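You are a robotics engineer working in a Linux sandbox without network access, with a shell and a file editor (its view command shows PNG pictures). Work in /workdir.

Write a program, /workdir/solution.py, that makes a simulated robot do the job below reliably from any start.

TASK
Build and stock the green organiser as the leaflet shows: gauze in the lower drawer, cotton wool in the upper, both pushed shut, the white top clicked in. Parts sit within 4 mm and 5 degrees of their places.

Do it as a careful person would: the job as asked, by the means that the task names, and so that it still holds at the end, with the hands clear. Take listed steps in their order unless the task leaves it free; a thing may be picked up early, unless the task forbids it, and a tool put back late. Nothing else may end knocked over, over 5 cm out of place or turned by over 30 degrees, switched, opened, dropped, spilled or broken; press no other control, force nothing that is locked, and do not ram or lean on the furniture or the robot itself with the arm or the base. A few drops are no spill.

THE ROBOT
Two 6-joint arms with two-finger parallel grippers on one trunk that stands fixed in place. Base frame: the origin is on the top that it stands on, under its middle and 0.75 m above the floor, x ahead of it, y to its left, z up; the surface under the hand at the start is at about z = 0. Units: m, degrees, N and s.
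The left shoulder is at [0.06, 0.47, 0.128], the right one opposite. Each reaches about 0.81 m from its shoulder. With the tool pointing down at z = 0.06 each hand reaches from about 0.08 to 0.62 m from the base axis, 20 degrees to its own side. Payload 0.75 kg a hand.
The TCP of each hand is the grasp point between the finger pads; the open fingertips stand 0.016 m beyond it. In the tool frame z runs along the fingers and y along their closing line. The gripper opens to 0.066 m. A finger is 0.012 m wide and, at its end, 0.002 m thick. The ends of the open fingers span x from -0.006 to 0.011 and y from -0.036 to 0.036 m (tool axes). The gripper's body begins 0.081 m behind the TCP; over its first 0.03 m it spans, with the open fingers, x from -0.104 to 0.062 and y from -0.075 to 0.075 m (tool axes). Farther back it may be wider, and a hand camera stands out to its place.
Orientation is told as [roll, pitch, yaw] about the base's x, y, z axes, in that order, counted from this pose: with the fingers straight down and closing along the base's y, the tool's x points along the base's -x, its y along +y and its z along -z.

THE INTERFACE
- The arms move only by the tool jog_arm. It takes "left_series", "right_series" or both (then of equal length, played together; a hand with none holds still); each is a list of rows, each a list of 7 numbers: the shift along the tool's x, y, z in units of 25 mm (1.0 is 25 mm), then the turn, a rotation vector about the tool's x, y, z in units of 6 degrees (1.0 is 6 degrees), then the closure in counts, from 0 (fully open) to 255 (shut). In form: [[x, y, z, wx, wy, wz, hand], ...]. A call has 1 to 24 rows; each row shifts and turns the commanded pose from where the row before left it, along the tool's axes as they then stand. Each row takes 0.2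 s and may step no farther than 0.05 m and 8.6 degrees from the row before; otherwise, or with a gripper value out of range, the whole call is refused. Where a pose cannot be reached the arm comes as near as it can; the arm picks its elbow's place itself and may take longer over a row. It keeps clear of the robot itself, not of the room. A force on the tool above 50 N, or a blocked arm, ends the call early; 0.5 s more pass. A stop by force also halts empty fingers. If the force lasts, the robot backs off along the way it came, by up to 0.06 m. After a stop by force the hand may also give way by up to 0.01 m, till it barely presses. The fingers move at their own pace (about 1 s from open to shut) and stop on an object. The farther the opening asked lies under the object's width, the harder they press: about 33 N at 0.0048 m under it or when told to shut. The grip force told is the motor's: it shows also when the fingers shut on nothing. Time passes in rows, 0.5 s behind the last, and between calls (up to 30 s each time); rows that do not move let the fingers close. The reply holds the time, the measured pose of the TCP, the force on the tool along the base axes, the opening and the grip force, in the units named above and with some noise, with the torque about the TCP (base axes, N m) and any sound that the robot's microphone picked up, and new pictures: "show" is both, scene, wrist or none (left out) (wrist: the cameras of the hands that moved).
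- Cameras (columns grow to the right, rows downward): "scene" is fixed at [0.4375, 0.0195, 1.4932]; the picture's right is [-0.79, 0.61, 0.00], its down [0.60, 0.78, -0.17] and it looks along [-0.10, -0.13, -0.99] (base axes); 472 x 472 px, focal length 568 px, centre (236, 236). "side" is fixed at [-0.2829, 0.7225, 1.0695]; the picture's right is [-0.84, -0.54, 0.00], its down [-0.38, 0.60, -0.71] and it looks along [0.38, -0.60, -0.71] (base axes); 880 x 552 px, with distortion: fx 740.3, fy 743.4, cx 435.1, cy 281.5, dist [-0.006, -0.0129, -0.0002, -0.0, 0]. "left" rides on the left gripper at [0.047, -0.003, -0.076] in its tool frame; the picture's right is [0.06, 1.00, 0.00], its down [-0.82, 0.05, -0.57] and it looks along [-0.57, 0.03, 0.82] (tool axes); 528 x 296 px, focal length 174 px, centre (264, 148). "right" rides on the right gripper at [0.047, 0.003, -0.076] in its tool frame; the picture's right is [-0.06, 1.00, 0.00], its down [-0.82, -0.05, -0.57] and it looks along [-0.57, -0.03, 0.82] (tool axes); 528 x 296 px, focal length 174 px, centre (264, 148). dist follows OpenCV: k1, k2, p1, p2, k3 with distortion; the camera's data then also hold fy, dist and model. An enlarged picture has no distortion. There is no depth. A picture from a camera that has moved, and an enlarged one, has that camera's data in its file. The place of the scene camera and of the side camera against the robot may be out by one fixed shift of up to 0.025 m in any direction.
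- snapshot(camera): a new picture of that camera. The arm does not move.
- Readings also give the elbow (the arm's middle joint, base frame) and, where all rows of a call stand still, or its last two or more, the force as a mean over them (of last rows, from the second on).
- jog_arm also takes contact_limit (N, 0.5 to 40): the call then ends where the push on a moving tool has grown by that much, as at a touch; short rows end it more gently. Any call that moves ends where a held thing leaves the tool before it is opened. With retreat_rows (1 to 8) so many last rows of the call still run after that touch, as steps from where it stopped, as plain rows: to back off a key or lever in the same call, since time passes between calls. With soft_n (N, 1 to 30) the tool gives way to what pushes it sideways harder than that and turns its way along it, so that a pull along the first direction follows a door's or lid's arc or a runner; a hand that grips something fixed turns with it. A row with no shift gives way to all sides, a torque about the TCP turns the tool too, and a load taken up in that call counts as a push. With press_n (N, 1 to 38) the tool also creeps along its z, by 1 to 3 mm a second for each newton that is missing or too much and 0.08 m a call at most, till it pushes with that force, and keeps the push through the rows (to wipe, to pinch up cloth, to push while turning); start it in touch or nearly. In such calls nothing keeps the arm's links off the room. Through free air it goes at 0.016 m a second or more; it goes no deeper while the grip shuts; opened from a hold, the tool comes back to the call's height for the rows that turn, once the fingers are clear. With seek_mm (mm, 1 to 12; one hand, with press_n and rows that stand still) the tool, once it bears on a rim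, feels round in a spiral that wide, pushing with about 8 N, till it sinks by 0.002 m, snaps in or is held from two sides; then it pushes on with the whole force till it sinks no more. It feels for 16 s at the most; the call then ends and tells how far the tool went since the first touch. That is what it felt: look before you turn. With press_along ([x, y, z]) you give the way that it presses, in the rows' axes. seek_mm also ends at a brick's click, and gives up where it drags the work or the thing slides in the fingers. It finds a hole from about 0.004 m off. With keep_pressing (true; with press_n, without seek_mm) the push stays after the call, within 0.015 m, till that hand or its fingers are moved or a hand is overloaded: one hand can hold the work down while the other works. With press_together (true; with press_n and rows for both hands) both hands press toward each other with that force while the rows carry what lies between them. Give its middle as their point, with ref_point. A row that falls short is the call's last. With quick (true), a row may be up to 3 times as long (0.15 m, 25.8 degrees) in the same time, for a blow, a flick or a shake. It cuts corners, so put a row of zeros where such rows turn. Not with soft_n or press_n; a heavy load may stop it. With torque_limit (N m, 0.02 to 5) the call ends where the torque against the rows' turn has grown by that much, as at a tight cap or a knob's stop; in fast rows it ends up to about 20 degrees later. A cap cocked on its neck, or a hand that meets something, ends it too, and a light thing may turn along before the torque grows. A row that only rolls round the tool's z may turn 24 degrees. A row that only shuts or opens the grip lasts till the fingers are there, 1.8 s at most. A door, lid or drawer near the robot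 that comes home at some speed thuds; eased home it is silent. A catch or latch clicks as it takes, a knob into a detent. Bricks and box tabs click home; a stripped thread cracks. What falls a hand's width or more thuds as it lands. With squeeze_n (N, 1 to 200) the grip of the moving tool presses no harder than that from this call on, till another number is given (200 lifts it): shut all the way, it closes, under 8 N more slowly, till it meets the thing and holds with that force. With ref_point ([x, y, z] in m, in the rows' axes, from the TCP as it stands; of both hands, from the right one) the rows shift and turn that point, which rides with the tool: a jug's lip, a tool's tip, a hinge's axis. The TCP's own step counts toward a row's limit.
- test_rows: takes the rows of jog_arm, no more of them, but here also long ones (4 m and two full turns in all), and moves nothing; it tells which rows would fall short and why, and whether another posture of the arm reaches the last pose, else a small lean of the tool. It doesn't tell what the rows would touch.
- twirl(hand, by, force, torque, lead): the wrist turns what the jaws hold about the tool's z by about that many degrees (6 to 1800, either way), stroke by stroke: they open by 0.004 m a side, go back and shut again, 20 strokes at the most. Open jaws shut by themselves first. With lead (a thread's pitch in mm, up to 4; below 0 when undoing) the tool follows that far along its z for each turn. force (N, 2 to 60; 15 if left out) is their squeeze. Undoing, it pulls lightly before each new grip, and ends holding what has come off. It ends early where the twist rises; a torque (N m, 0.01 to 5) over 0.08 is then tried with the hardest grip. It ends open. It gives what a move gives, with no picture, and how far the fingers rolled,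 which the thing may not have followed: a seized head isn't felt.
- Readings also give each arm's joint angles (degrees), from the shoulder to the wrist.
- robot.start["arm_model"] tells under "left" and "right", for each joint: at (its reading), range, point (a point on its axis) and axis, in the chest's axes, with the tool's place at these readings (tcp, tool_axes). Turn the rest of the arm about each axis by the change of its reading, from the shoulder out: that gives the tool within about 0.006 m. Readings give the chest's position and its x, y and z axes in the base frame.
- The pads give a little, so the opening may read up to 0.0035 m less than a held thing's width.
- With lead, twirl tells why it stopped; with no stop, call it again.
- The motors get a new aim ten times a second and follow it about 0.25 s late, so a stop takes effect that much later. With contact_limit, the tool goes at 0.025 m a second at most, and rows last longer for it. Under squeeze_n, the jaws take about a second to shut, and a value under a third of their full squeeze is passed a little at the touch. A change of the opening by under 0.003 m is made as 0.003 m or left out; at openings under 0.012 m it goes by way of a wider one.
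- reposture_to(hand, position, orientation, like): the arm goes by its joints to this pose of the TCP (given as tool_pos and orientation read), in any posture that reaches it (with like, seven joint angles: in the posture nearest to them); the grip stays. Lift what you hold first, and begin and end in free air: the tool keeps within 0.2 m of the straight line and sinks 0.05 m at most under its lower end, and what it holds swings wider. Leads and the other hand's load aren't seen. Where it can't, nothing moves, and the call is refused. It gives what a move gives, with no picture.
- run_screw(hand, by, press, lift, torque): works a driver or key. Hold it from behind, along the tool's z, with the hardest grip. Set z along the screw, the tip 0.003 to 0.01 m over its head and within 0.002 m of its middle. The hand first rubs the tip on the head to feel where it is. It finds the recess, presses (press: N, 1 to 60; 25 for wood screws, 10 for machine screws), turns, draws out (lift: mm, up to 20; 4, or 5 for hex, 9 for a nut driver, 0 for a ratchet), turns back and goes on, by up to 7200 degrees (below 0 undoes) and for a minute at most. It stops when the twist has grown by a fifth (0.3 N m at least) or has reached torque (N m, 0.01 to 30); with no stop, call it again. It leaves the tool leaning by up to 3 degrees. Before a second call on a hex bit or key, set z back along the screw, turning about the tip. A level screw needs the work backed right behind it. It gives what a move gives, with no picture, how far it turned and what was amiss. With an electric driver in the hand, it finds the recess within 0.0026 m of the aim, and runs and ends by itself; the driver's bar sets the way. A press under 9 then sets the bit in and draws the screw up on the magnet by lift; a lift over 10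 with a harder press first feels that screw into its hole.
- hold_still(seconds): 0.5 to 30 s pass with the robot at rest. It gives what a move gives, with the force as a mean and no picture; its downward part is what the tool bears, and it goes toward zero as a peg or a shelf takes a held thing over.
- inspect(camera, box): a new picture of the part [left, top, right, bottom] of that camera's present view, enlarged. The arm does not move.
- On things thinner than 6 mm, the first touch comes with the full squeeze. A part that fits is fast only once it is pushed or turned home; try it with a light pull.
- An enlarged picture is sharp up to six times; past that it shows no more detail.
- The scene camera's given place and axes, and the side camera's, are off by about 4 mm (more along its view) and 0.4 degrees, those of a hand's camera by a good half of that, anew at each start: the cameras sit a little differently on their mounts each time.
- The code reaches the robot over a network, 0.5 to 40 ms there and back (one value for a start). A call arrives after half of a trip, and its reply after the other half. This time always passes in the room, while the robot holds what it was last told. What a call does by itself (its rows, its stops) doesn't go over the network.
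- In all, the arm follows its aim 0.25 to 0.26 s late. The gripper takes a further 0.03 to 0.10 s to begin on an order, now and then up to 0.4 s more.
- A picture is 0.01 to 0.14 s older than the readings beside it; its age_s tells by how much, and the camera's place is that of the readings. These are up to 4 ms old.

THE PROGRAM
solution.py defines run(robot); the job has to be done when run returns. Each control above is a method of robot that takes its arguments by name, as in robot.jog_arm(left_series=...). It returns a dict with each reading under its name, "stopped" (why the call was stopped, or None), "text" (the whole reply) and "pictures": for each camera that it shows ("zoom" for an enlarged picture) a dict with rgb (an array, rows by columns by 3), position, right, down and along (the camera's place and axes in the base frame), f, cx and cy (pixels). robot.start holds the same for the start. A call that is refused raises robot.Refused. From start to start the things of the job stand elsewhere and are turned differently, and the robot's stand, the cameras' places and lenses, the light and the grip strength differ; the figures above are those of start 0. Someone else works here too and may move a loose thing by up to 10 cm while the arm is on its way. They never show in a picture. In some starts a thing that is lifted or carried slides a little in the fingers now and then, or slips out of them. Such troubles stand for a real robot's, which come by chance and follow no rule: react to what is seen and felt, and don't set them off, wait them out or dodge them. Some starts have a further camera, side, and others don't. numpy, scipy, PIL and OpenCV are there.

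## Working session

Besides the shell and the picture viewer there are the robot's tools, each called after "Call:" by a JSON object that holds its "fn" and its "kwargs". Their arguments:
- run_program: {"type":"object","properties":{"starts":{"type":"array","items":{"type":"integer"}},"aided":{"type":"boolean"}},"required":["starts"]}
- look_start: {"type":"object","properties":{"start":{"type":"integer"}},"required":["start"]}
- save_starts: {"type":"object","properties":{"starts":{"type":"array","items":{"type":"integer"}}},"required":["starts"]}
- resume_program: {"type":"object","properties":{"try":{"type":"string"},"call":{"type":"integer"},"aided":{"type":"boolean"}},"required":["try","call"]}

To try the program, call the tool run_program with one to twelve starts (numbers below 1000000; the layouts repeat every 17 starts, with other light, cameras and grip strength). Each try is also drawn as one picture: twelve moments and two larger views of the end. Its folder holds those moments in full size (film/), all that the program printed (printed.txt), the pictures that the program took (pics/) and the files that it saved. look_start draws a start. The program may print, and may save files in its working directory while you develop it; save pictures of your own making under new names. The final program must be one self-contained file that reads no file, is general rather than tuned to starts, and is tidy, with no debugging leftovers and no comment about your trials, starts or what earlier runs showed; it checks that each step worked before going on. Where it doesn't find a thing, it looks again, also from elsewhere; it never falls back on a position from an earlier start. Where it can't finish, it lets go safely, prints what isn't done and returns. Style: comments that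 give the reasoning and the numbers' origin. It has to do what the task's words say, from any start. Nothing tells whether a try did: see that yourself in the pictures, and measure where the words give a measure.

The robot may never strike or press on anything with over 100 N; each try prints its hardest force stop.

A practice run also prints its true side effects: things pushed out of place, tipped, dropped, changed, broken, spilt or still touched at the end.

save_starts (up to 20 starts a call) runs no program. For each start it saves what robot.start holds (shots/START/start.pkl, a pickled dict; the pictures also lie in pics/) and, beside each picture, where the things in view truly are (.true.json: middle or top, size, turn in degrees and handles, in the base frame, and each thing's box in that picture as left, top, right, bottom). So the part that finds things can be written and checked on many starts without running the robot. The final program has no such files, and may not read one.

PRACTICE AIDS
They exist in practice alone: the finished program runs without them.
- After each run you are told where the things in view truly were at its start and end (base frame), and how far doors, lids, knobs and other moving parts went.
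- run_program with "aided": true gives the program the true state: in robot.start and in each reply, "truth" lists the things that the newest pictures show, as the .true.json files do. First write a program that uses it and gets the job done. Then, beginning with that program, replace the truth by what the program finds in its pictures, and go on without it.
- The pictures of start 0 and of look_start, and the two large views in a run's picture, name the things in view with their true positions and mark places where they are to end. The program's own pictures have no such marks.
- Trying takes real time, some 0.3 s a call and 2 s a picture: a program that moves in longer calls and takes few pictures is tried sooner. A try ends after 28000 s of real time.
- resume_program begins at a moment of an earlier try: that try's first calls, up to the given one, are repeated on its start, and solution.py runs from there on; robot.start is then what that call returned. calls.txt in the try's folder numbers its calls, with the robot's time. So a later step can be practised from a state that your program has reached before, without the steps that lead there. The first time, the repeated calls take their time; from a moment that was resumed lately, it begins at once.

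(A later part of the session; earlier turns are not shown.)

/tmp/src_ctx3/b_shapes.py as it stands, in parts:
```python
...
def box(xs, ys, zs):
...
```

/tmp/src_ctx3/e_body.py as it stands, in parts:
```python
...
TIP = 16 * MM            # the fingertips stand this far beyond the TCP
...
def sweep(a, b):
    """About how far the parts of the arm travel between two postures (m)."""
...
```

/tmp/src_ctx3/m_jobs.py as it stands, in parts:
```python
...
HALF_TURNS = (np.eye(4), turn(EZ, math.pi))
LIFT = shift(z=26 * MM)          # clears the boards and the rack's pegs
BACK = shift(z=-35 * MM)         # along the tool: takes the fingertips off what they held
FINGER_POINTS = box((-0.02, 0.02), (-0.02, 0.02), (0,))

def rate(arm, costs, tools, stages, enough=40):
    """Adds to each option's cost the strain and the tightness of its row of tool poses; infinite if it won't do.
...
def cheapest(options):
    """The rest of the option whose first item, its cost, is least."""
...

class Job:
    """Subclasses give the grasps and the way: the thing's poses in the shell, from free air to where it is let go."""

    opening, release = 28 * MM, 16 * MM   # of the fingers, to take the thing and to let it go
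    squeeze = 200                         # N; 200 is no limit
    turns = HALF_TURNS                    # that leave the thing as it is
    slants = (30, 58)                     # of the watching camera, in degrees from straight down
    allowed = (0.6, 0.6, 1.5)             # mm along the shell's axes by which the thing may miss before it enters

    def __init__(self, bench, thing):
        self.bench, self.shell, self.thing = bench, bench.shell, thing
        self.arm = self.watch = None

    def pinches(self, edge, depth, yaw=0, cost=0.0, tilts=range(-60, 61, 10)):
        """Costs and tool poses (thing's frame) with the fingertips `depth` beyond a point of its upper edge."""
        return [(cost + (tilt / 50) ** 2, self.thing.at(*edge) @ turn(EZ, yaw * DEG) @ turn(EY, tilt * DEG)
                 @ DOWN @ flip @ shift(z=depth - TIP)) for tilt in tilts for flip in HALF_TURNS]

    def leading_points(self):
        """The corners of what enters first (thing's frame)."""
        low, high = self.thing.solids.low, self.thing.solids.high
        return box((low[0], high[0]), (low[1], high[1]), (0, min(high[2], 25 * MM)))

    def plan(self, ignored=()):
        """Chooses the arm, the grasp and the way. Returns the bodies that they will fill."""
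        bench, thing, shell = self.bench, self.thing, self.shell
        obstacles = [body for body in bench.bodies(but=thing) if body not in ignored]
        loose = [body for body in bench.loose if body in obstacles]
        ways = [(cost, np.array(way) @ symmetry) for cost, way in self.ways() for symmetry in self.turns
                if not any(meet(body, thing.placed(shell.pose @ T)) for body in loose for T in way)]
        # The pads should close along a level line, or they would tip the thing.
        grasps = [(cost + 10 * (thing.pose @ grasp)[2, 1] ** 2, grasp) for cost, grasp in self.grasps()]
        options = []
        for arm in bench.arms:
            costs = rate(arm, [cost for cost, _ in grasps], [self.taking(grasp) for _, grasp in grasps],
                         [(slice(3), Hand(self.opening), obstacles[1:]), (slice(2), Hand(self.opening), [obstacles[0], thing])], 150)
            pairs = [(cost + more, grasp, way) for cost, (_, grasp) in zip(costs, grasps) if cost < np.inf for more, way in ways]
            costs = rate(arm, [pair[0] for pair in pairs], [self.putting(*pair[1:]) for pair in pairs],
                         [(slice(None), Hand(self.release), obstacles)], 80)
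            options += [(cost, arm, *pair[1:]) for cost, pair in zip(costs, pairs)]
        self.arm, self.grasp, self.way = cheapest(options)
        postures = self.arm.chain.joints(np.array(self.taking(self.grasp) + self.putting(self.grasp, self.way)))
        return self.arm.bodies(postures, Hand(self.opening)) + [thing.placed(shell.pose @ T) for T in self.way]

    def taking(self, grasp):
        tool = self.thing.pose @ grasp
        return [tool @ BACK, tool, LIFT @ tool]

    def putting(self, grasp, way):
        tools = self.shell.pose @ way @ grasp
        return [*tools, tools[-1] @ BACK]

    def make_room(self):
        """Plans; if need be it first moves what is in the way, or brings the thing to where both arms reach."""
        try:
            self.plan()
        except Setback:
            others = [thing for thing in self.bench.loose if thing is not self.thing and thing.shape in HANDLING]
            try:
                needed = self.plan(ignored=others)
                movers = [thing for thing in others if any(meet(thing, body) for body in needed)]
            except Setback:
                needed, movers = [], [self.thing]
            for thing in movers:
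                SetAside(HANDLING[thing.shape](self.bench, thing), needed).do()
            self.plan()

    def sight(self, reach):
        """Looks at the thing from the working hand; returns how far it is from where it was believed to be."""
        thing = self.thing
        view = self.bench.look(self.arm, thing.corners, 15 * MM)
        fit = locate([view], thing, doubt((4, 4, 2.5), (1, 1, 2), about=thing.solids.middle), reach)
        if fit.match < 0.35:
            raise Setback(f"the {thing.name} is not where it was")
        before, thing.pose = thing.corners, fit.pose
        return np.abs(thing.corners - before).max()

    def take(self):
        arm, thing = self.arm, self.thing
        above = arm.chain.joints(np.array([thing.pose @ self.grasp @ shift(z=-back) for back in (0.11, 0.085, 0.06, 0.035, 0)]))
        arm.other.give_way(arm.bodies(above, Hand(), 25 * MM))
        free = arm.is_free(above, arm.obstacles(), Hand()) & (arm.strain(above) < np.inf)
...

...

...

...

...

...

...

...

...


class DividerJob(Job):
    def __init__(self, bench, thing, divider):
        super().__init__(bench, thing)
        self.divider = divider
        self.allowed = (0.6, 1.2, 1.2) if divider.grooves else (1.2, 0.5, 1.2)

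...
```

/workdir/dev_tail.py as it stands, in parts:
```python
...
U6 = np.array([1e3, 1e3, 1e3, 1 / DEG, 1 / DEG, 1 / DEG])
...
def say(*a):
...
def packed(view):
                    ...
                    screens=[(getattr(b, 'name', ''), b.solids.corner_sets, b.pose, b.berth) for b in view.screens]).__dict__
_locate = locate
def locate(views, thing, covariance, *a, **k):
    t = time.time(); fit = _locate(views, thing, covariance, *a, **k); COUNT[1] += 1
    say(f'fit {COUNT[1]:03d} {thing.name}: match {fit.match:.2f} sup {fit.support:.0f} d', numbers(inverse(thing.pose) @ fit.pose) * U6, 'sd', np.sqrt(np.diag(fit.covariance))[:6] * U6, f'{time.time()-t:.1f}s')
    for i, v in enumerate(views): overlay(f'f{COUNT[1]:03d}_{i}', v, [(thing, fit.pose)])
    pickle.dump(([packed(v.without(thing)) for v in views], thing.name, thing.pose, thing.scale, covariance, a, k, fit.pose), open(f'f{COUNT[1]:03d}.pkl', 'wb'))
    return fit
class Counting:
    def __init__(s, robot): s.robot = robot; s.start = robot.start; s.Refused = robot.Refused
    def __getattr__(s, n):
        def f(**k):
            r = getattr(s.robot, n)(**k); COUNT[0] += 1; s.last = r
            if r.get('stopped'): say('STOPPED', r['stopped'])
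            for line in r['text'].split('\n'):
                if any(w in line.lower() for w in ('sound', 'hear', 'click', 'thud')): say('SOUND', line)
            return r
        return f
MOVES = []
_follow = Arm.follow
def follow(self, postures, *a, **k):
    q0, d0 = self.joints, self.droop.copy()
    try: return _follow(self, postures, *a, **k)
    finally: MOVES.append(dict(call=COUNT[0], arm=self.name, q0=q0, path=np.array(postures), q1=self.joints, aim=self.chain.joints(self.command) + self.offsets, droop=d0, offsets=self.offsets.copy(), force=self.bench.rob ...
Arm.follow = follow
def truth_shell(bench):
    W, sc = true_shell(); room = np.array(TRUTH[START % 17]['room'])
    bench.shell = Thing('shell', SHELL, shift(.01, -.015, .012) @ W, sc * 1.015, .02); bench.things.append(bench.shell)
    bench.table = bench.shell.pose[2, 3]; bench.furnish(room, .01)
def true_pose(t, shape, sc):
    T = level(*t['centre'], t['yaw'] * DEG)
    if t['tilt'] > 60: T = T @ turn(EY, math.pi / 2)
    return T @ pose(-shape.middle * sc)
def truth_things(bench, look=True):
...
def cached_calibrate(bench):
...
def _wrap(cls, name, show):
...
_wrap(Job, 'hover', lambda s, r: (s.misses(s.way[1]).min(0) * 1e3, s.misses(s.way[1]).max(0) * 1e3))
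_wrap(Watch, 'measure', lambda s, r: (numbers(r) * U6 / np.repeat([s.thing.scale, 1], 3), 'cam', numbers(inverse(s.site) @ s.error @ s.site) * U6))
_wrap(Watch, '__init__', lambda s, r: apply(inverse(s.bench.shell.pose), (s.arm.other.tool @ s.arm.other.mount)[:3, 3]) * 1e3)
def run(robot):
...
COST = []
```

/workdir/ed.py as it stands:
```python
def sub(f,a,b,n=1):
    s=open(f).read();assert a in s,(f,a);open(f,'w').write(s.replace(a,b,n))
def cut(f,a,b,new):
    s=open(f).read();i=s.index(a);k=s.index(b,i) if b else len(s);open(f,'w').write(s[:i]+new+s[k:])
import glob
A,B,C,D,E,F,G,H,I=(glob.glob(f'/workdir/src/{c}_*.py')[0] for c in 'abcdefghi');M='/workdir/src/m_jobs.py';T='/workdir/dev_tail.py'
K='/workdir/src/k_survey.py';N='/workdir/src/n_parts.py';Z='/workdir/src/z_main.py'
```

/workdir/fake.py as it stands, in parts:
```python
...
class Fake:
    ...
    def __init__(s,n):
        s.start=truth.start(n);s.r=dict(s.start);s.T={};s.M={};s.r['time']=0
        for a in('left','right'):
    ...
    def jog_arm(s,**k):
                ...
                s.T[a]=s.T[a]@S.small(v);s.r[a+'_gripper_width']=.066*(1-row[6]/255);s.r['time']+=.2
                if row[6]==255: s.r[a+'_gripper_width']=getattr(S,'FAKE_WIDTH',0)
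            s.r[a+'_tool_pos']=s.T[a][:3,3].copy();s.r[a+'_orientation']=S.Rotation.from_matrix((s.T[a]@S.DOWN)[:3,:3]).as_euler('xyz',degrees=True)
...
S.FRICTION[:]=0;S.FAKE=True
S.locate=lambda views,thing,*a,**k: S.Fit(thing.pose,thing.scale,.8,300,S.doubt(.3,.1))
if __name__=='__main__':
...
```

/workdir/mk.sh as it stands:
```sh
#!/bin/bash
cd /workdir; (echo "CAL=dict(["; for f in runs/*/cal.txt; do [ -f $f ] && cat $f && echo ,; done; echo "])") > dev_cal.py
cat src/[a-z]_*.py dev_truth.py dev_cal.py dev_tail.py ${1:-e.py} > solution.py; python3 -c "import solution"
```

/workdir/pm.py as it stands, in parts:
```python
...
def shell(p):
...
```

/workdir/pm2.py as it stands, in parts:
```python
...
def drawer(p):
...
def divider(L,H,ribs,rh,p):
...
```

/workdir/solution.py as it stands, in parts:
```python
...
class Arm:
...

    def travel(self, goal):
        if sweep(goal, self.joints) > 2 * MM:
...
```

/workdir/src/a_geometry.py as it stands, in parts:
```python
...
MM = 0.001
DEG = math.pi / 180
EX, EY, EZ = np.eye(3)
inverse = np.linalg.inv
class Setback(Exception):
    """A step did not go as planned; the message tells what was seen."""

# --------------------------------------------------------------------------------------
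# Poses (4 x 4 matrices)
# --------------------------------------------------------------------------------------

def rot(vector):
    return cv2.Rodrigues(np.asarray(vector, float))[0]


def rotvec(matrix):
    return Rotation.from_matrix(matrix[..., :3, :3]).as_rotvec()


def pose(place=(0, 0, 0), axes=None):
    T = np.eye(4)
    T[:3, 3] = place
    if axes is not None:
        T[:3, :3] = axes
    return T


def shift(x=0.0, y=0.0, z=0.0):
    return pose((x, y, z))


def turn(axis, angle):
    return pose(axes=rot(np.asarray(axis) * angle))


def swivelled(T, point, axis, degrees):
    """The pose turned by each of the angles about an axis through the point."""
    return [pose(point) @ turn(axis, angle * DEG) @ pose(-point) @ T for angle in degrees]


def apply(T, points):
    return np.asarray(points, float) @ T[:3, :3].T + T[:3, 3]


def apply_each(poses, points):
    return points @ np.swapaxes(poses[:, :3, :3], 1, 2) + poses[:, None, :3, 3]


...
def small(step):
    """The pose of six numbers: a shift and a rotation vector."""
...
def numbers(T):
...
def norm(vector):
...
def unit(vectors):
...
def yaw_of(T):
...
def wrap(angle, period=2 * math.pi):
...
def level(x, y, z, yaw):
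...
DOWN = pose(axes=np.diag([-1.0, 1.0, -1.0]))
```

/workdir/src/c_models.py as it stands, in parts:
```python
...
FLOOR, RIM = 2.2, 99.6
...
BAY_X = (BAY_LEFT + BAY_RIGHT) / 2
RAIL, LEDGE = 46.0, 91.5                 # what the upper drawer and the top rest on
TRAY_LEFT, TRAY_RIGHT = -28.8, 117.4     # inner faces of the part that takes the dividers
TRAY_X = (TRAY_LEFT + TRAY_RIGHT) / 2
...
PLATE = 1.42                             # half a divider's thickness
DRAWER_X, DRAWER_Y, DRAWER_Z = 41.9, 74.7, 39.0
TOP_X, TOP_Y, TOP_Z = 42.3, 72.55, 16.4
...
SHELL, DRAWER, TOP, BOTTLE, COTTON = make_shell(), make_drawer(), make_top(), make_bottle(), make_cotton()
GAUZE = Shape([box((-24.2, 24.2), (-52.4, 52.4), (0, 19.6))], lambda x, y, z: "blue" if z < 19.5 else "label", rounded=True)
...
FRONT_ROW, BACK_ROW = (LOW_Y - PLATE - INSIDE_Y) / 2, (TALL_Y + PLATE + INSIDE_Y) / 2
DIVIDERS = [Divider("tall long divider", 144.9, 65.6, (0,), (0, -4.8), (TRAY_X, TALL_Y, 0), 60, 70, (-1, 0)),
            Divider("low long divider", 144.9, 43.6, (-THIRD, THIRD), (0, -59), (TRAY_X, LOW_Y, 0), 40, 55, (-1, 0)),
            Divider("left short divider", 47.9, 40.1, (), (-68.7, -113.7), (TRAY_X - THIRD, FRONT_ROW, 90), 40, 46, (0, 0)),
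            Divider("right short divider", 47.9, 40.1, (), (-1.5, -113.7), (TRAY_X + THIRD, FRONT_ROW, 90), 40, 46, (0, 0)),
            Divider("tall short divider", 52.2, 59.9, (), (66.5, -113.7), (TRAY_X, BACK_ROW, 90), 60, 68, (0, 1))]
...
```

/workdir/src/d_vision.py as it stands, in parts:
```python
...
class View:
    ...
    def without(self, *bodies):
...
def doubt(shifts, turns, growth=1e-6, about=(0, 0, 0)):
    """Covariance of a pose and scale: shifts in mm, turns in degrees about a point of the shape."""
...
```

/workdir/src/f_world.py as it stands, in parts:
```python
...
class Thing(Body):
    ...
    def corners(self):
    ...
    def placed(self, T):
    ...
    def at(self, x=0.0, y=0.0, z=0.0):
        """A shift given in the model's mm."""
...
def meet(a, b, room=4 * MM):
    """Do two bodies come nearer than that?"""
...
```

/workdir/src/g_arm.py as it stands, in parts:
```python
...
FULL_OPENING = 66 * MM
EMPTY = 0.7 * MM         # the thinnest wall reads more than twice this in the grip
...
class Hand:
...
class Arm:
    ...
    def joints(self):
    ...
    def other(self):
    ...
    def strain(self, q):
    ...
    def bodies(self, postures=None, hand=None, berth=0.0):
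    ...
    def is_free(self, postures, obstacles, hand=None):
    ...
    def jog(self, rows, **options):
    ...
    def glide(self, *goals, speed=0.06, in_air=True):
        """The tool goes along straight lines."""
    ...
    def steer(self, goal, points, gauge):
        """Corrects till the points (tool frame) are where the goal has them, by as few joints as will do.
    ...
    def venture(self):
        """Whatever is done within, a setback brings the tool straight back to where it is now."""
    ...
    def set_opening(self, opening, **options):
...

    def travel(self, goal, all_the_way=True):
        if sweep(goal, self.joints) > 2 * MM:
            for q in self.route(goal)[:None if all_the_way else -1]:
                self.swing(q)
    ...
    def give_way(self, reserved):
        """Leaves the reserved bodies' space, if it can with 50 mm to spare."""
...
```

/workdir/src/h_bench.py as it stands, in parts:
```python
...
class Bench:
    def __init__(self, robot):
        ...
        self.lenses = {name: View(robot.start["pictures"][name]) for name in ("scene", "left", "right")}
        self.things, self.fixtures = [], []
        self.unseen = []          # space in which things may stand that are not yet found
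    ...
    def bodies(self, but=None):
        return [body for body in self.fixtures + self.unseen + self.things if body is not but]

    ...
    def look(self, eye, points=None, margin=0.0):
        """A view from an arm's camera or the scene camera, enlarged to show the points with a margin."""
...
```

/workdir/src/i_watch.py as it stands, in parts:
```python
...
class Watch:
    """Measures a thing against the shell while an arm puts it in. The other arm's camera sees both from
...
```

```bash
cd /workdir && cat > /tmp/p.py <<'EOF'
import sys;sys.path.insert(0,'/workdir')
from ed import *
sub(G,'def travel(self, goal, all_the_way=True)','def travel(self, goal)')
sub(G,'[:None if all_the_way else -1]','')
sub(M,'FINGER_POINTS = ','SHUT_TIPS = box((-6 * MM, 6 * MM), (-2.4 * MM, 2.4 * MM), (TIP,))\nFINGER_POINTS = ')
cut(M,'class Job:',None,'''class Job:
    """Subclasses give the grasps and the ways. A way is a row of the thing's poses in the shell:
    in free air, hovering just before it enters, at the entrance, and on to where it is let go."""

    opening, release = 28 * MM, 16 * MM   # of the fingers, to take the thing and to let it go
    squeeze = 200                         # N; 200 is no limit
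    turns = HALF_TURNS                    # that leave the thing as it is
    slants = (30, 58)                     # of the watching camera, in degrees from straight down
    allowed = (0.6, 0.6, 1.5)             # mm along the shell's axes by which the thing may miss before it enters

    def __init__(self, bench, thing):
        self.bench, self.shell, self.thing = bench, bench.shell, thing
        self.arm = self.grasp = self.way = self.watch = self.shell_corners = None

    # ---- planning

    def pinches(self, edge, depth, yaw=0, cost=0.0, tilts=range(-60, 61, 10)):
        """Costs and tool poses (thing's frame) with the fingertips `depth` beyond a point of its upper edge."""
        return [(cost + (tilt / 50) ** 2, self.thing.at(*edge) @ turn(EZ, yaw * DEG) @ turn(EY, tilt * DEG)
                 @ DOWN @ flip @ shift(z=depth - TIP)) for tilt in tilts for flip in HALF_TURNS]

    def leading_points(self):
        """The corners of what enters first (thing's frame)."""
        low, high = self.thing.solids.low, self.thing.solids.high
        return box((low[0], high[0]), (low[1], high[1]), (0, min(high[2], 25 * MM)))

    def taking(self, grasp):
        tool = self.thing.pose @ grasp
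        depth = self.shell.corners[:, 2].max() - self.thing.corners[:, 2].min() if self.thing in self.bench.fitted else 0
        return [tool @ BACK, tool, shift(z=max(LIFT[2, 3], depth + 10 * MM)) @ tool]

    def putting(self, grasp, way):
        above = shift(z=max(0, self.shell.solids.high[2] + 18 * MM - way[0][2, 3])) @ way[0]
        tools = self.shell.pose @ np.array([above, *way]) @ grasp
        return [*tools, tools[-1] @ BACK]

    def open_ways(self, obstacles):
        near = [body for body in self.bench.loose + self.bench.boards if body in obstacles]
        return [(cost, np.array(way) @ symmetry) for cost, way in self.ways()
                if not any(meet(body, self.thing.placed(self.shell.pose @ T)) for body in near for T in way) for symmetry in self.turns]

    def options(self, arm, grasps, ways, obstacles):
        pairs = [(cost + more, grasp, way) for cost, grasp in grasps if cost < np.inf for more, way in ways]
        costs = rate(arm, [pair[0] for pair in pairs], [self.putting(*pair[1:]) for pair in pairs],
                     [(slice(None), Hand(self.release), obstacles)], 80)
        return [(cost, arm, *pair[1:]) for cost, pair in zip(costs, pairs)]

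    def plan(self, ignored=()):
        """Chooses the arm, the grasp and the way. Returns the bodies that they will fill."""
        bench, thing = self.bench, self.thing
        table, *obstacles = [body for body in bench.bodies(but=thing) if body not in ignored]
        ways = self.open_ways(obstacles)
        # The pads should close along a level line, or they would tip the thing.
        costs, grasps = zip(*[(cost + 10 * (thing.pose @ grasp)[2, 1] ** 2, grasp) for cost, grasp in self.grasps()])
        options = []
        for arm in bench.arms:
            rated = rate(arm, costs, [self.taking(grasp) for grasp in grasps],
                         [(slice(3), Hand(self.opening), obstacles), (slice(2), Hand(self.opening), [table, thing])], 150)
            options += self.options(arm, zip(rated, grasps), ways, [table, *obstacles])
        self.arm, self.grasp, self.way = cheapest(options)
        postures = self.arm.chain.joints(np.array(self.taking(self.grasp) + self.putting(self.grasp, self.way)))
        return self.arm.bodies(postures, Hand(self.opening)) + [thing.placed(self.shell.pose @ T) for T in self.way]

    def make_room(self):
        """Plans; if need be it first moves what is in the way, or brings the thing to where both arms reach."""
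        try:
            self.plan()
        except Setback:
            others = [thing for thing in self.bench.loose if thing is not self.thing and thing.shape in HANDLING]
            try:
                needed = self.plan(ignored=others)
                movers = [thing for thing in others if any(meet(thing, body) for body in needed)]
            except Setback:
                needed, movers = [], [self.thing] * (self.thing.shape in HANDLING)
            for thing in movers:
                SetAside(HANDLING[thing.shape](self.bench, thing), needed).do()
            self.plan()

    # ---- taking

    def sight(self, reach):
        thing = self.thing
        view = self.bench.look(self.arm, thing.corners, 15 * MM)
        fit = locate(view, thing, doubt((4, 4, 2), (1, 1, 2), about=thing.solids.middle), reach)
        if fit.match < 0.35:
            raise Setback(f"the {thing.name} is not where it was")
        thing.pose = fit.pose

    def take(self):
        arm, thing = self.arm, self.thing
        above = arm.chain.joints(np.array([thing.pose @ self.grasp @ shift(z=-back) for back in (0.11, 0.085, 0.06, 0.035, 0)]))
        arm.other.give_way(arm.bodies(above, Hand(), 25 * MM))
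        free = arm.is_free(above, arm.obstacles(), Hand()) & (arm.strain(above) < np.inf)
        if free[:3].any():
            arm.travel(above[free.argmax()])
            arm.set_opening(FULL_OPENING)
        else:
            arm.set_opening(self.opening)
            arm.travel(above[3])
        self.sight(30)
        arm.set_opening(self.opening)
        arm.glide(thing.pose @ self.grasp @ BACK, speed=0.1)
        self.sight(0)
        before, goal, lifted = self.taking(self.grasp)
        arm.steer(before, FINGER_POINTS, goal[:3, :3] / (3 * MM, 1.5 * MM, 5 * MM))
        with arm.venture():
            arm.glide(goal)
            arm.steer(goal, FINGER_POINTS, goal[:3, :3] / (2 * MM, 1 * MM, 1.5 * MM))
            arm.set_opening(0, squeeze_n=self.squeeze)
            if arm.hand.opening < EMPTY:
                raise Setback(f"the fingers shut beside the {thing.name}")
        # The pads centre and square the thing; what the hand missed by in their plane stays.
        miss = numbers(inverse(goal) @ arm.tool) * (1, 0, 1, 0, 1, 0)
        arm.hand.load, arm.hand.grip = thing, inverse(self.grasp @ small(miss))
        if thing in self.bench.fitted:
            self.bench.fitted.remove(thing)
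        arm.glide(lifted @ inverse(goal) @ arm.tool, speed=0.04)

    # ---- putting

    def tool_for(self, place):
        return self.shell.pose @ place @ inverse(self.arm.hand.grip)

    def misses(self, place, points=None):
        """By how much points of the thing (else the leading ones) miss a place, along the shell's axes."""
        points = self.leading_points() if points is None else points
        return apply(inverse(self.shell.pose) @ self.thing.pose, points) - apply(place, points)

    @property
    def gauge(self):
        return self.shell.pose[:3, :3] / self.allowed / MM

    def measure(self, shell_only=False):
        self.watch.measure(shell_only)
        if np.abs(self.shell.corners - self.shell_corners).max() > 18 * MM:
            raise Setback("the shell has moved")

    def bring_over(self):
        """Chooses the way anew for the grip as it is, and takes the thing to above it. Returns the way's postures."""
        arm, obstacles = self.arm, self.bench.bodies(but=self.thing)
        _, grasp, self.way = cheapest(self.options(arm, [(0, inverse(arm.hand.grip))], self.open_ways(obstacles), obstacles))
        postures = arm.chain.joints(np.array(self.putting(grasp, self.way)))
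        arm.other.give_way(arm.bodies(postures, arm.hand, 15 * MM))
        arm.travel(postures[0])
        return postures

    def carry(self):
        postures = self.bring_over()
        self.shell_corners = self.shell.corners
        self.watch = Watch(self.arm, self.thing, self.shell.pose @ self.way[2], [postures[3], *postures],
                           self.leading_points(), self.gauge, self.slants)
        if sweep(*postures[:2]) > 10 * MM:
            self.measure(shell_only=True)
            self.arm.glide(self.tool_for(self.way[0]), speed=0.1)
        self.measure()

    def hover(self):
        """Brings the thing to the second pose of its way, as the cameras see it."""
        arm, place = self.arm, self.way[1]
        for _ in range(4):
            far = np.abs(self.misses(place)).max() > 3 * MM
            arm.steer(self.tool_for(place), apply(arm.hand.grip, self.leading_points()), self.gauge / (3 if far else 1))
            if not far:
                return
            self.measure()

    def enter(self, *steps):
        """Goes through each step's poses and sees whether the thing has followed; if not, starts again."""
        for _ in range(4):
            self.hover()
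            before = self.arm.tool
            with self.arm.venture():
                for places in steps:
                    self.arm.glide(*map(self.tool_for, places), speed=0.02, in_air=False)
                    self.measure()
                    if np.abs(self.misses(places[-1])).max() > 3.5 * MM:
                        break
                else:
                    return
            self.arm.glide(before, speed=0.03, in_air=False)
            self.measure()
        raise Setback(f"the {self.thing.name} does not go in")

    def let_go(self):
        arm = self.arm
        arm.hand.load = None
        arm.set_opening(self.release)
        arm.glide(arm.tool @ BACK, in_air=False)

    def leave_at(self, place):
        self.arm.glide(self.tool_for(place), speed=0.04, in_air=False)
        self.let_go()
        self.bench.fitted.append(self.thing)

    def reach_for(self, point, stroke, lean):
        """Brings shut fingertips before a point (mm) of the thing, to push it by a stroke (shell's frame).
        The fingers had best point along `lean`. Returns the tool's pose at the touch."""
        bench, thing, axes = self.bench, self.thing, self.shell.pose[:3, :3]
        along, options = unit(axes @ stroke), []

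        def tools(hand):
            touch = pose((thing.pose @ thing.at(*point))[:3, 3]) @ hand
            return [LIFT @ pose(-15 * MM * along) @ touch, pose(-8 * MM * along) @ touch, touch, pose(axes @ stroke) @ touch]

        costs, hands = [], []
        for tilt, bearing, spin in itertools.product(range(4, 61, 8), range(0, 360, 20), range(0, 360, 45)):
            hand = turn(EZ, bearing * DEG) @ turn(EX, tilt * DEG) @ DOWN @ turn(EZ, spin * DEG)
            tips, aslant = apply(hand, SHUT_TIPS), math.acos(hand[:3, 2] @ unit(axes @ lean))
            if aslant < 45 * DEG and hand[:3, 2] @ along > 0.4:
                costs.append((aslant / (35 * DEG)) ** 2)
                hands.append(pose(-tips[tips @ along > (tips @ along).max() - 1 * MM].mean(0)) @ hand)
        stages = [(slice(4), Hand(0), bench.bodies(but=thing)), (slice(2), Hand(0), [thing])]
        for arm in bench.arms:
            options += zip(rate(arm, costs, [tools(hand) for hand in hands], stages), itertools.repeat(arm), hands)
        self.arm, hand = arm, _ = cheapest(options)
        postures = arm.chain.joints(np.array(tools(hand)))
        arm.other.give_way(arm.bodies(postures, Hand(0), 10 * MM))
        arm.set_opening(0, squeeze_n=200)
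        arm.travel(postures[0])
        self.shell_corners = self.shell.corners
        self.watch = Watch(arm, thing, self.shell.pose @ self.home, [postures[2], *postures], thing.solids.bounds, np.eye(3), self.slants)
        self.measure()
        _, before, touch, _ = tools(hand)
        arm.glide(before)
        arm.steer(before, [TIP * EZ], np.eye(3) / (2 * MM))
        return touch

    # ---- the whole

    @property
    def is_held(self):
        return any(arm.hand.load is self.thing for arm in self.bench.arms)

    def offset(self):
        """How far the thing's corners lie from home at most, along each of the shell's axes (mm)."""
        return min((np.abs(self.misses(self.home @ T, self.thing.solids.bounds)).max(0) for T in self.turns), key=norm) / MM

    def is_home(self):
        return norm(self.offset()) < 3.2   # leaves some of the 4 mm for the cameras' error

    def needs_push(self):
        return False

    def do(self):
        for _ in range(14):
            try:
                if self.is_held:
                    self.put()
                elif self.is_home():
                    return
                elif self.needs_push():
                    self.push()
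                else:
                    self.make_room()
                    self.take()
            except Setback as setback:
                print(f"{self.thing.name}: {setback}")
                roll_call(self.bench)
        raise Setback(f"the {self.thing.name} could not be put in its place")
''')
open(N,'w').write('''

# --------------------------------------------------------------------------------------
# How each kind of part is handled
# --------------------------------------------------------------------------------------

class DividerJob(Job):
    def __init__(self, bench, thing, divider):
        super().__init__(bench, thing)
        self.divider, self.home = divider, None
        self.home = self.place(FLOOR)
        self.allowed = (0.6, 1.2, 1.2) if divider.grooves else (1.2, 0.5, 1.2)

    def grasps(self):
        # The fingers are some 22 mm wide where they cross the edge, and must keep off the grooves.
        spots = {0: (-8, 0, 8), 1: (-34, -22, 22, 34), 2: (-46, 0, 46)}[len(self.divider.grooves)]
        return [grasp for x in spots for depth, cost in ((20 * MM, 0), (14 * MM, 0.4))
                for grasp in self.pinches((x, 0, self.divider.height), depth, cost=cost + abs(x) / 80)]

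    def place(self, z, toward_wall=0.0):
        x, y, yaw = self.divider.seat
        return self.shell.at(*((x, y) + np.array(self.divider.wall) * toward_wall), z) @ turn(EZ, yaw * DEG)

    def ways(self):
        edge, place = self.divider.edge, self.place
        return [(0, [place(RIM + 18 if any(self.divider.wall) else edge + 30, -8), place(edge + 4, -2.5), place(edge + 2.5, 1),
                     place(edge - 7, 0.8), place(self.divider.mouth - 10), place(FLOOR)])]

    def put(self):
        self.carry()
        way = self.way
        self.enter(*([way[2:4], way[4:5]] if self.divider.grooves else [way[2:5]]))
        self.leave_at(way[5])
        self.measure()


class DrawerJob(Job):
    opening, release = 32 * MM, 22 * MM
    turns = (np.eye(4),)
    slants = (45, 72)
    allowed = (1.2, 1.2, 0.6)

    def __init__(self, bench, thing, sill=FLOOR):
        super().__init__(bench, thing)
        self.sill = sill
        self.home = self.place(2 * DRAWER_Y, 0)

    def grasps(self):
        return [grasp for side in (-1, 1) for y in (-50, -35, -20, -5)
                for grasp in self.pinches((side * (DRAWER_X - 0.95), y, DRAWER_Z), 24 * MM, 90, abs(y) / 100)]

    def leading_points(self):
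        return box((-DRAWER_X, DRAWER_X), (DRAWER_Y - 30, DRAWER_Y), (0, DRAWER_Z)) * MM * self.thing.scale

    def place(self, depth, rise):
        """The drawer with its back end `depth` inside the shell."""
        return self.shell.at(BAY_X, -76 - DRAWER_Y + depth, self.sill + rise)

    def ways(self):
        # The slot is only 3 to 4 mm higher than the drawer. Coming in on a downward slope, it slips
        # in even if it first meets the slot's lintel. The upper one stays up only with its middle well in.
        rise, depths = (0, (50, 70, 90)) if self.sill == FLOOR else (0.7, (90, 100))
        return [((100 - depth) / 200, [self.place(-14, 26), self.place(-3.5, rise + 4.2), self.place(6, 0),
                                       self.place(14, 0), self.place(depth, 0)]) for depth in depths]

    def put(self):
        self.carry()
        self.enter(self.way[2:4])
        self.leave_at(self.way[4])
        self.measure()

    def needs_push(self):
        across, out, up = np.abs(self.misses(self.home)).max(0) / MM
        return across < 6 and up < 5 and out < 135

    def push(self):
        def rest():
            return -self.misses(self.home)[:, 1].mean()

        touch = self.reach_for((0, -DRAWER_Y - 12, 21), EY * max(rest(), MM), EY - EZ)
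        along = self.shell.pose[:3, 1]
        # The arm is soft and the shell light: 4 mm more press it shut and shift the shell by next to nothing.
        shut = pose(along * (rest() + 4 * MM)) @ touch
        self.arm.glide(shut, speed=0.03, in_air=False)
        self.thing.pose = self.shell.pose @ self.home
        self.arm.glide(pose(-20 * MM * along) @ shut, LIFT @ pose(-30 * MM * along) @ shut, in_air=False)
        self.measure()


class StockJob(Job):
    opening = FULL_OPENING
    squeeze = 5                           # cartons and soft things are marked from about 7 N on
    slants = (15, 50)
    allowed = (1.0, 2.0, 2.5)

    def __init__(self, bench, thing, sill=FLOOR):
        super().__init__(bench, thing)
        self.release = 2 * thing.solids.high[0] + 5 * MM
        self.home = self.shell.at(BAY_X, -1.3, sill + 1.8)

    def grasps(self):
        height = self.thing.shape.high[2] / MM
        return [grasp for y in (-14, 0, 14) for grasp in self.pinches((0, y, height), 13 * MM, 90, abs(y) / 20)]

    def ways(self):
        return [(z / 8, [self.shell.at(BAY_X, -1.3, height) for height in (RIM + 18, RIM + 4, RIM - 10, z)]) for z in range(60, 84, 3)]

    def put(self):
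        self.carry()
        self.hover()
        self.leave_at(self.way[-1])
        self.arm.set_opening(FULL_OPENING)
        self.thing.pose = self.shell.pose @ self.home
        self.measure()

    def is_home(self):
        return (self.offset() < (20, 40, 12)).all()   # anywhere on the drawer's floor


class BottleJob(Job):
    opening, release = 50 * MM, 38 * MM
    turns = [turn(EZ, angle * DEG) for angle in range(0, 360, 30)]
    allowed = (0.8, 0.8, 2.0)

    def __init__(self, bench, thing):
        super().__init__(bench, thing)
        self.home = self.shell.at((TRAY_X + PLATE + TRAY_RIGHT) / 2, BACK_ROW, FLOOR)

    def grasps(self):
        return [grasp for yaw in range(0, 180, 30) for grasp in self.pinches((0, 0, 102), 9 * MM, yaw, tilts=range(-75, 76, 15))]

    def leading_points(self):
        return np.outer((0, self.thing.solids.high[2]), EZ)

    def ways(self):
        return [(0, [self.shell.at(z=z) @ self.home for z in (RIM + 18, 72, 48, 6, -1)])]

    def put(self):
        self.carry()
        self.enter(self.way[2:4])
        self.arm.steer(self.tool_for(self.way[3]), apply(self.arm.hand.grip, self.leading_points()), self.gauge)
        self.leave_at(self.way[4])
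        self.measure()

    def offset(self):
        return np.abs(self.misses(self.home)).max(0) / MM


class TopJob(Job):
    slants = (40, 65)

    def __init__(self, bench, thing):
        super().__init__(bench, thing)
        self.home, self.pressed = self.shell.at(BAY_X, 0, LEDGE), 0

    def grasps(self):
        depth = 10 * MM * self.thing.scale
        spots = [(x, 0, 0) for x in (-22, 0, 22)]
        spots += [(side * (TOP_X - 1.25), y, 90) for side in (-1, 1) for y in (-52, -22, 22, 52)]
        spots += [(x, side * (TOP_Y - 1.25), 0) for side in (-1, 1) for x in (-22, 0, 22)]
        return [grasp for x, y, yaw in spots
                for grasp in self.pinches((x, y, TOP_Z), depth, yaw, math.hypot(x, y) / 50, range(-60, 61, 6))]

    def ways(self):
        return [(0, [self.shell.at(BAY_X, 0, z) for z in (RIM + 18, RIM + 3.5, RIM - 5)])]

    def put(self):
        self.carry()
        self.enter(self.way[2:])
        self.leave_at(self.way[2])
        self.measure()

    def is_home(self):
        return self.pressed and super().is_home()

    def needs_push(self):
        return (self.offset() < (3, 3, 8)).all()

    def push(self):
        touch = self.reach_for((0, 20 * (-1) ** self.pressed, 3), -5 * MM * EZ, -EZ)
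        arm = self.arm
        arm.glide(touch, speed=0.02, in_air=False)
        arm.jog([[0.0] * 6 + [arm.closure]] * 12, press_n=30, press_along=[float(v) for v in -arm.tool[2, :3]])
        self.pressed += 1
        arm.glide(shift(z=45 * MM) @ touch, in_air=False)
        self.measure()


class SetAside(Job):
    """Puts a thing down on the table between the arms, out of the needed space."""

    turns = (np.eye(4),)

    def __init__(self, job, needed):
        super().__init__(job.bench, job.thing)
        self.grasps, self.opening, self.release, self.squeeze = job.grasps, job.opening, job.opening, job.squeeze
        self.arm, self.needed, self.done = job.arm, needed, False

    def ways(self):
        bench, thing = self.bench, self.thing
        keep_off = bench.bodies(but=thing)[1:] + self.needed
        spots = sorted(itertools.product(np.arange(0.06, 0.3, 0.02), np.arange(-0.3, 0.1, 0.02)), key=lambda xy: math.dist(xy, (0.18, -0.05)))
        places = (level(x, y, bench.table, bench.random.uniform(-math.pi, math.pi)) for x, y in spots for _ in range(3))
        free = (T for T in places if not any(meet(thing.placed(T), body, 30 * MM) for body in keep_off))
        return [(0, inverse(self.shell.pose) @ [LIFT @ T, T]) for T in itertools.islice(free, 24)]

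    def put(self):
        self.bring_over()
        self.arm.glide(self.tool_for(self.way[0]), speed=0.1)
        self.arm.glide(self.tool_for(self.way[1]), speed=0.03)
        self.let_go()
        self.done = True

    def is_home(self):
        return self.done


HANDLING = {DRAWER: DrawerJob, GAUZE: StockJob, COTTON: StockJob, BOTTLE: BottleJob, TOP: TopJob}
''')
sub(N,'''        self.divider, self.home = divider, None
''','''        self.divider = divider
''')
sub(H,'self.things, self.fixtures = [], []','self.things, self.fixtures, self.boards = [], [], []')
sub(H,'self.fixtures + self.unseen + self.things','self.fixtures + self.boards + self.unseen + self.things')
cut(T,'_locate = locate','MOVES = []','''_locate = locate
def locate(view, thing, covariance, *a, **k):
    t = time.time(); fit = _locate(view, thing, covariance, *a, **k); COUNT[1] += 1
    say(f'fit {COUNT[1]:03d} {thing.name}{"*" if a and a[0] else ""}: match {fit.match:.2f} sup {fit.support:.0f} d', numbers(inverse(thing.pose) @ fit.pose) * U6, 'sd', np.sqrt(np.diag(fit.covariance))[:6] * U6, f'{time.time()-t:.1f}s')
    pickle.dump(([packed(view.without(thing))], thing.name, thing.pose, thing.scale, covariance, a, k, fit.pose), open(f'f{COUNT[1]:03d}.pkl', 'wb'))
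    return fit
LATEST = {}
class Counting:
    def __init__(s, robot): s.robot = robot; s.start = robot.start; s.Refused = robot.Refused; s.log = open('replies.txt', 'w')
    def __getattr__(s, n):
        def f(**k):
            r = getattr(s.robot, n)(**k); COUNT[0] += 1
            if n != 'inspect':
                s.last = r; s.log.write(f'--- {COUNT[0]} {n} {[(a, b if "series" not in a else len(b)) for a, b in k.items()]}\\n{r["text"]}\\n'); s.log.flush()
            if r.get('stopped'): say('STOPPED', r['stopped'])
            for name in {t['name'] for t in r.get('truth') or []}: LATEST[name] = [dict(t, call=COUNT[0]) for t in r['truth'] if t['name'] == name]
            for line in r['text'].split('\\n'):
                if any(w in line.lower() for w in ('sound', 'hear', 'click', 'thud')): say('SOUND', line)
            return r
        return f
WORDS = {SHELL: 'shell', DRAWER: 'green drawer', GAUZE: 'gauze', COTTON: 'folded', BOTTLE: 'spirit', TOP: 'organiser top', **{d.shape: d.name.replace('left', 'low').replace('right', 'low') for d in DIVIDERS}}
def true_in_shell(bench, thing):
    """centre and yaw in the shell: believed minus true"""
    c = [t for n, ts in LATEST.items() if WORDS[thing.shape] in n for t in ts if t['call'] > COUNT[0] - 2]; s = LATEST.get('green organiser shell')
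    if not c or not s: return ''
    t = min(c, key=lambda t: norm(t['centre'] - thing.centre)); s = s[0]; W = level(*s['centre'][:2], s['foot_top_z'][0], s['yaw'] * DEG)
    rel = inverse(bench.shell.pose) @ thing.pose
    return f"ERR {(apply(rel, thing.solids.middle) - apply(inverse(W), t['centre'])) * 1e3} yaw {wrap(yaw_of(rel) / DEG - t['yaw'] + s['yaw'], 90):.1f} tilt {t['tilt']} z {t['foot_top_z']} shell {s['centre']} {s['yaw']}"
''')
cut(T,"_wrap(Watch, 'measure'","_wrap(Watch, '__init__'",'''_wrap(Watch, 'measure', lambda s, r: f"{numbers(inverse(s.bench.shell.pose) @ s.thing.pose) * U6 / np.repeat([s.thing.scale, 1], 3)} cam {numbers(inverse(s.site) @ s.error @ s.site) * U6} {true_in_shell(s.bench, s.thing)}")
_wrap(Job, 'do', lambda s, r: f'DONE {type(s).__name__} {s.thing.name} {s.offset() if hasattr(s, "home") else ""}')
_wrap(Job, 'reach_for', lambda s, r: f'{s.arm.name} cost {COST} z {r[:3, 2]} width {s.bench.robot.last[s.arm.name + "_gripper_width"]}')
''')
sub('fake.py',"S.locate=lambda views,","S.locate=lambda view,")
sub('fake.py',"getattr(S,'FAKE_WIDTH',0)",".002")
sub('fake.py',"s.r['time']=0","s.r['time']=0;s.r['text']=''")
open('e.py','w').write('''SETBACKS=[]
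def roll_call(bench):
    SETBACKS.append(1);traceback.print_exc(file=__import__('sys').stdout) if os.environ.get('WHY') else 0
    if len(SETBACKS)>(0 if globals().get('FAKE') else 2): SETBACKS.clear();raise Setback('enough')
def main(robot):
    bench=Bench(robot);truth_shell(bench);cached_calibrate(bench)
    T=truth_things(bench,True)
    D=sorted([T['drawer'],T['drawer2']],key=lambda t:norm(t.centre-apply(bench.shell.pose,(-.07,-.16,0))))
    jobs=[DividerJob(bench,T[d.name],d) for d in DIVIDERS] if globals().get('FAKE') else []
    for job in jobs+[DrawerJob(bench,D[0]),StockJob(bench,T['gauze']),DrawerJob(bench,D[1],RAIL),StockJob(bench,T['cotton'],RAIL),BottleJob(bench,T['bottle']),TopJob(bench,T['top'])]:
        try: job.do()
        except Setback as e:
            say('SETBACK',job.thing.name,e)
            if any(a.hand.load for a in bench.arms): raise
            if job.thing not in bench.fitted: bench.fitted.append(job.thing)
''')
EOF
python3 /tmp/p.py && ./mk.sh && timeout -s INT 280 python3 fake.py 12 | grep -v 'measure\|hover\|__init__\|examine\|take' | cut -c1-200
```

```text
=== layout 12
[   0s c0] shell err [12.14 13.33 12.    0.    0.    0.  ] 1.0319166666666666 1.0166666666666666
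[   0s c0] left [0. 0. 0. 0. 0. 0.] [-0. -0.  0.  0.  0. -0.]
[   0s c0] right [0. 0. 0. 0. 0. 0.] [ 0.  0.  0.  0. -0.  0.]
[   3s c27] plan DividerJob tall long divider right cost [1.53] at [23.06  0.   62.75] z [ 0.17  0.   -0.98] x [0.98 0.   0.17] end [44.3 18.9  2.2] 0.5s
[   6s c61] do DONE DividerJob tall long divider [0.15 0.23 0.03] 3.4s
[   7s c61] plan DividerJob low long divider right cost [0.91] at [-0.35  0.   46.3 ] z [ 0.17  0.   -0.98] x [-0.98  0.   -0.17] end [ 44.3 -23.    2.2] 1.0s
[  11s c100] do DONE DividerJob low long divider [0.12 0.24 0.  ] 5.3s
[  12s c100] plan DividerJob left short divider right cost [0.82] at [ 0.    0.   36.77] z [ 0.  0. -1.] x [1. 0. 0.] end [ 19.95 -48.91   2.2 ] 0.9s
[  15s c134] do DONE DividerJob left short divider [0. 0. 0.] 4.0s
[  16s c134] plan DividerJob right short divider right cost [0.98] at [ 0.    0.   36.77] z [ 0.  0. -1.] x [1. 0. 0.] end [ 68.65 -48.91   2.2 ] 1.0s
[  19s c162] do DONE DividerJob right short divider [0.05 0.09 0.01] 3.9s
[  20s c162] plan DividerJob tall short divider right cost [1.44] at [ 1.37  0.   57.14] z [ 0.34  0.   -0.94] x [0.94 0.   0.34] end [44.3  46.86  2.2 ] 0.7s
[  23s c191] do DONE DividerJob tall short divider [0. 0. 0.] 4.4s
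[  24s c191] plan DrawerJob drawer left cost [0.47] at [-41.63  -2.35  32.13] z [ 0.    0.34 -0.94] x [-0.   -0.94 -0.34] end [ -74.35 -100.7     2.2 ] 0.5s
[  25s c191] plan SetAside bottle right cost [0.06] at [  0.    0.  110.7] z [ 0.  0. -1.] x [-0.5  -0.87  0.  ] end [  29.44 -223.79   -0.  ] 0.5s
[  25s c209] do DONE SetAside bottle  0.7s
[  26s c209] plan DrawerJob drawer left cost [0.47] at [-41.63  -2.35  32.13] z [ 0.    0.34 -0.94] x [-0.   -0.94 -0.34] end [ -74.35 -100.7     2.2 ] 0.8s
[  31s c262] reach_for right cost [0.4] z [ 0.68 -0.12 -0.72] width 0.002 2.0s
[  31s c266] do DONE DrawerJob drawer [0. 0. 0.] 7.1s
[  31s c266] plan StockJob gauze left cost [13.72] at [  0.   -12.73  22.52] z [-0.   -0.5  -0.87] x [-0.    0.87 -0.5 ] end [-74.35  -1.3   75.  ] 0.2s
[  34s c293] do DONE StockJob gauze [0. 0. 0.] 3.9s
[  35s c293] plan DrawerJob drawer2 left cost [0.97] at [-41.63 -50.83  31.65] z [ 0.  0. -1.] x [-0. -1.  0.] end [-74.35 -60.7   46.  ] 0.4s
[  39s c337] reach_for right cost [0.41] z [ 0.68 -0.12 -0.72] width 0.002 2.5s
[  39s c341] do DONE DrawerJob drawer2 [0. 0. 0.] 4.8s
[  39s c341] plan StockJob cotton left cost [11.64] at [ 0.    1.5  25.98] z [-0.   -0.5  -0.87] x [-0.    0.87 -0.5 ] end [-74.35  -1.3   69.  ] 0.1s
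[  43s c370] do DONE StockJob cotton [0. 0. 0.] 3.6s
[  43s c370] plan BottleJob bottle right cost [0.87] at [  0.    0.  110.7] z [ 0.  0. -1.] x [-0.5  -0.87  0.  ] end [81.56 46.86  1.2 ] 0.5s
[  45s c396] do DONE BottleJob bottle [0.   0.   1.02] 2.2s
[  45s c396] plan TopJob top right cost [1.65] at [ 1.8   0.   22.22] z [-0.31  0.   -0.95] x [ 0.95  0.   -0.31] end [-74.35   0.    94.6 ] 0.4s
[  51s c430] reach_for right cost [0.75] z [ 0.22  0.26 -0.94] width 0.002 1.6s
[  51s c435] do DONE TopJob top [0.06 0.11 3.18] 5.6s
robot time 575 cpu 51
```

Call:
{"fn": "run_program", "kwargs": {"starts": [12,13], "aided": true}}

```text
start 12: the program ran to its end; ended at 167 s after 102 calls; force stops 0; side effects: none; picture: runs/016_start12/film.png
truly, at the start (base frame, m): green organiser shell middle [0.408, -0.106, 0.049], turned -104.0 degrees; tall long divider middle [0.346, -0.375, 0.04], turned -97.0 degrees; low long divider middle [0.292, -0.368, 0.029], turned -97.0 degrees; tall short divider middle [0.228, -0.428, 0.037], turned -97.0 degrees; low short divider middle [0.245, -0.292, 0.027], turned -97.0 degrees; low short divider middle [0.237, -0.36, 0.027], turned -97.0 degrees; surgical spirit bottle middle [0.196, -0.024, 0.054], turned -29.0 degrees; green drawer middle [0.282, 0.255, 0.027], turned -94.0 degrees; green drawer middle [0.171, 0.136, 0.026], turned 79.0 degrees; gauze pack middle [0.525, 0.095, 0.016], turned 127.0 degrees; folded cotton wool middle [0.529, 0.26, 0.019], turned 60.0 degrees; organiser top middle [0.054, -0.22, 0.006], turned 174.0 degrees; drawer board middle [0.355, 0.185, 0.002], turned -94.0 degrees; binder clip middle [0.26, -0.51, 0.396], turned -13.0 degrees; binder clip jaw middle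 [0.258, -0.517, 0.405], turned to -0.0 degrees (shut 0.0, open 40.0); divider board middle [0.351, -0.376, 0.009], turned -97.0 degrees
truly, at the end (base frame, m): green organiser shell middle [0.409, -0.106, 0.049], turned -104.0 degrees; tall long divider middle [0.346, -0.375, 0.04], turned -97.0 degrees; low long divider middle [0.292, -0.368, 0.029], turned -97.0 degrees; tall short divider middle [0.228, -0.428, 0.037], turned -97.0 degrees; low short divider middle [0.245, -0.292, 0.027], turned -97.0 degrees; low short divider middle [0.237, -0.36, 0.027], turned -97.0 degrees; surgical spirit bottle middle [0.183, -0.099, 0.054], turned 43.0 degrees; green drawer middle [0.282, 0.255, 0.027], turned -94.0 degrees; green drawer middle [0.419, -0.03, 0.021], turned -104.0 degrees; gauze pack middle [0.525, 0.095, 0.016], turned 127.0 degrees; folded cotton wool middle [0.529, 0.26, 0.019], turned 60.0 degrees; organiser top middle [0.054, -0.22, 0.006], turned 174.0 degrees; drawer board middle [0.355, 0.185, 0.002], turned -94.0 degrees; divider board middle [0.351, -0.376, 0.009], turned -97.0 degrees; clear tape middle [0.351, 0.349, 0.007]; desk organiser middle [0.703, 0.065, 0.051], turned -93.0 degrees
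truly, parts that move: binder clip jaw turns from 0 (shut) to 40 (open) degrees: -0 at the start, -0 to -0 on the way, -0 at the end; upper organiser drawer slides from 0 (shut) to 124 (open) mm: -0 at the start, -0 to -0 on the way, -0 at the end; lower organiser drawer slides from 0 (shut) to 124 (open) mm: 1.4 at the start, 1.4 to 1.4 on the way, 1.4 at the end

start 13: the program ran to its end; ended at 207 s after 113 calls; force stops 0; side effects: none; picture: runs/016_start13/film.png
truly, at the start (base frame, m): green organiser shell middle [0.408, -0.037, 0.047], turned -76.0 degrees; tall long divider middle [0.366, -0.331, 0.038], turned -92.0 degrees; low long divider middle [0.309, -0.329, 0.026], turned -92.0 degrees; tall short divider middle [0.248, -0.398, 0.035], turned -92.0 degrees; low short divider middle [0.253, -0.254, 0.024], turned -92.0 degrees; low short divider middle [0.25, -0.325, 0.024], turned -92.0 degrees; surgical spirit bottle middle [0.283, -0.159, 0.053], turned 8.0 degrees; green drawer middle [0.241, 0.324, 0.024], turned 105.0 degrees; green drawer middle [0.172, 0.183, 0.023], turned -91.0 degrees; gauze pack middle [0.39, 0.186, 0.014], turned 66.0 degrees; folded cotton wool middle [0.519, 0.232, 0.016], turned 147.0 degrees; organiser top middle [0.491, -0.359, 0.011], turned -179.0 degrees; binder clip middle [0.338, -0.444, 0.391], turned -5.0 degrees; binder clip jaw middle [0.337, -0.451, 0.399], turned to -0.0 degrees (shut 0.0, open 40.0); divider board middle [0.372, -0.331, 0.005], turned -92.0 degrees; drawer board middle [0.346, 0.268, -0.002], turned -84.0 degrees
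truly, at the end (base frame, m): green organiser shell middle [0.408, -0.037, 0.047], turned -76.0 degrees; tall long divider middle [0.366, -0.331, 0.038], turned -92.0 degrees; low long divider middle [0.309, -0.329, 0.026], turned -92.0 degrees; tall short divider middle [0.248, -0.398, 0.035], turned -92.0 degrees; low short divider middle [0.253, -0.254, 0.024], turned -92.0 degrees; low short divider middle [0.25, -0.325, 0.024], turned -92.0 degrees; surgical spirit bottle middle [0.283, -0.159, 0.053], turned 8.0 degrees; green drawer middle [0.241, 0.324, 0.024], turned 105.0 degrees; green drawer middle [0.381, 0.038, 0.018], turned -77.0 degrees; gauze pack middle [0.39, 0.186, 0.014], turned 66.0 degrees; folded cotton wool middle [0.519, 0.232, 0.016], turned 147.0 degrees; organiser top middle [0.491, -0.359, 0.011], turned -179.0 degrees; drawer board middle [0.346, 0.268, -0.002], turned -84.0 degrees; clear tape middle [0.309, 0.42, 0.003]; divider board middle [0.372, -0.331, 0.005], turned -92.0 degrees; white plastic pouch middle [0.304, 0.486, 0.0]
truly, parts that move: binder clip jaw turns from 0 (shut) to 40 (open) degrees: -0 at the start, -0 to -0 on the way, -0 at the end; upper organiser drawer slides from 0 (shut) to 124 (open) mm: -0 at the start, -0 to -0 on the way, -0 at the end; lower organiser drawer slides from 0 (shut) to 124 (open) mm: 1.4 at the start, 1.4 to 1.4 on the way, 1.4 at the end
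```

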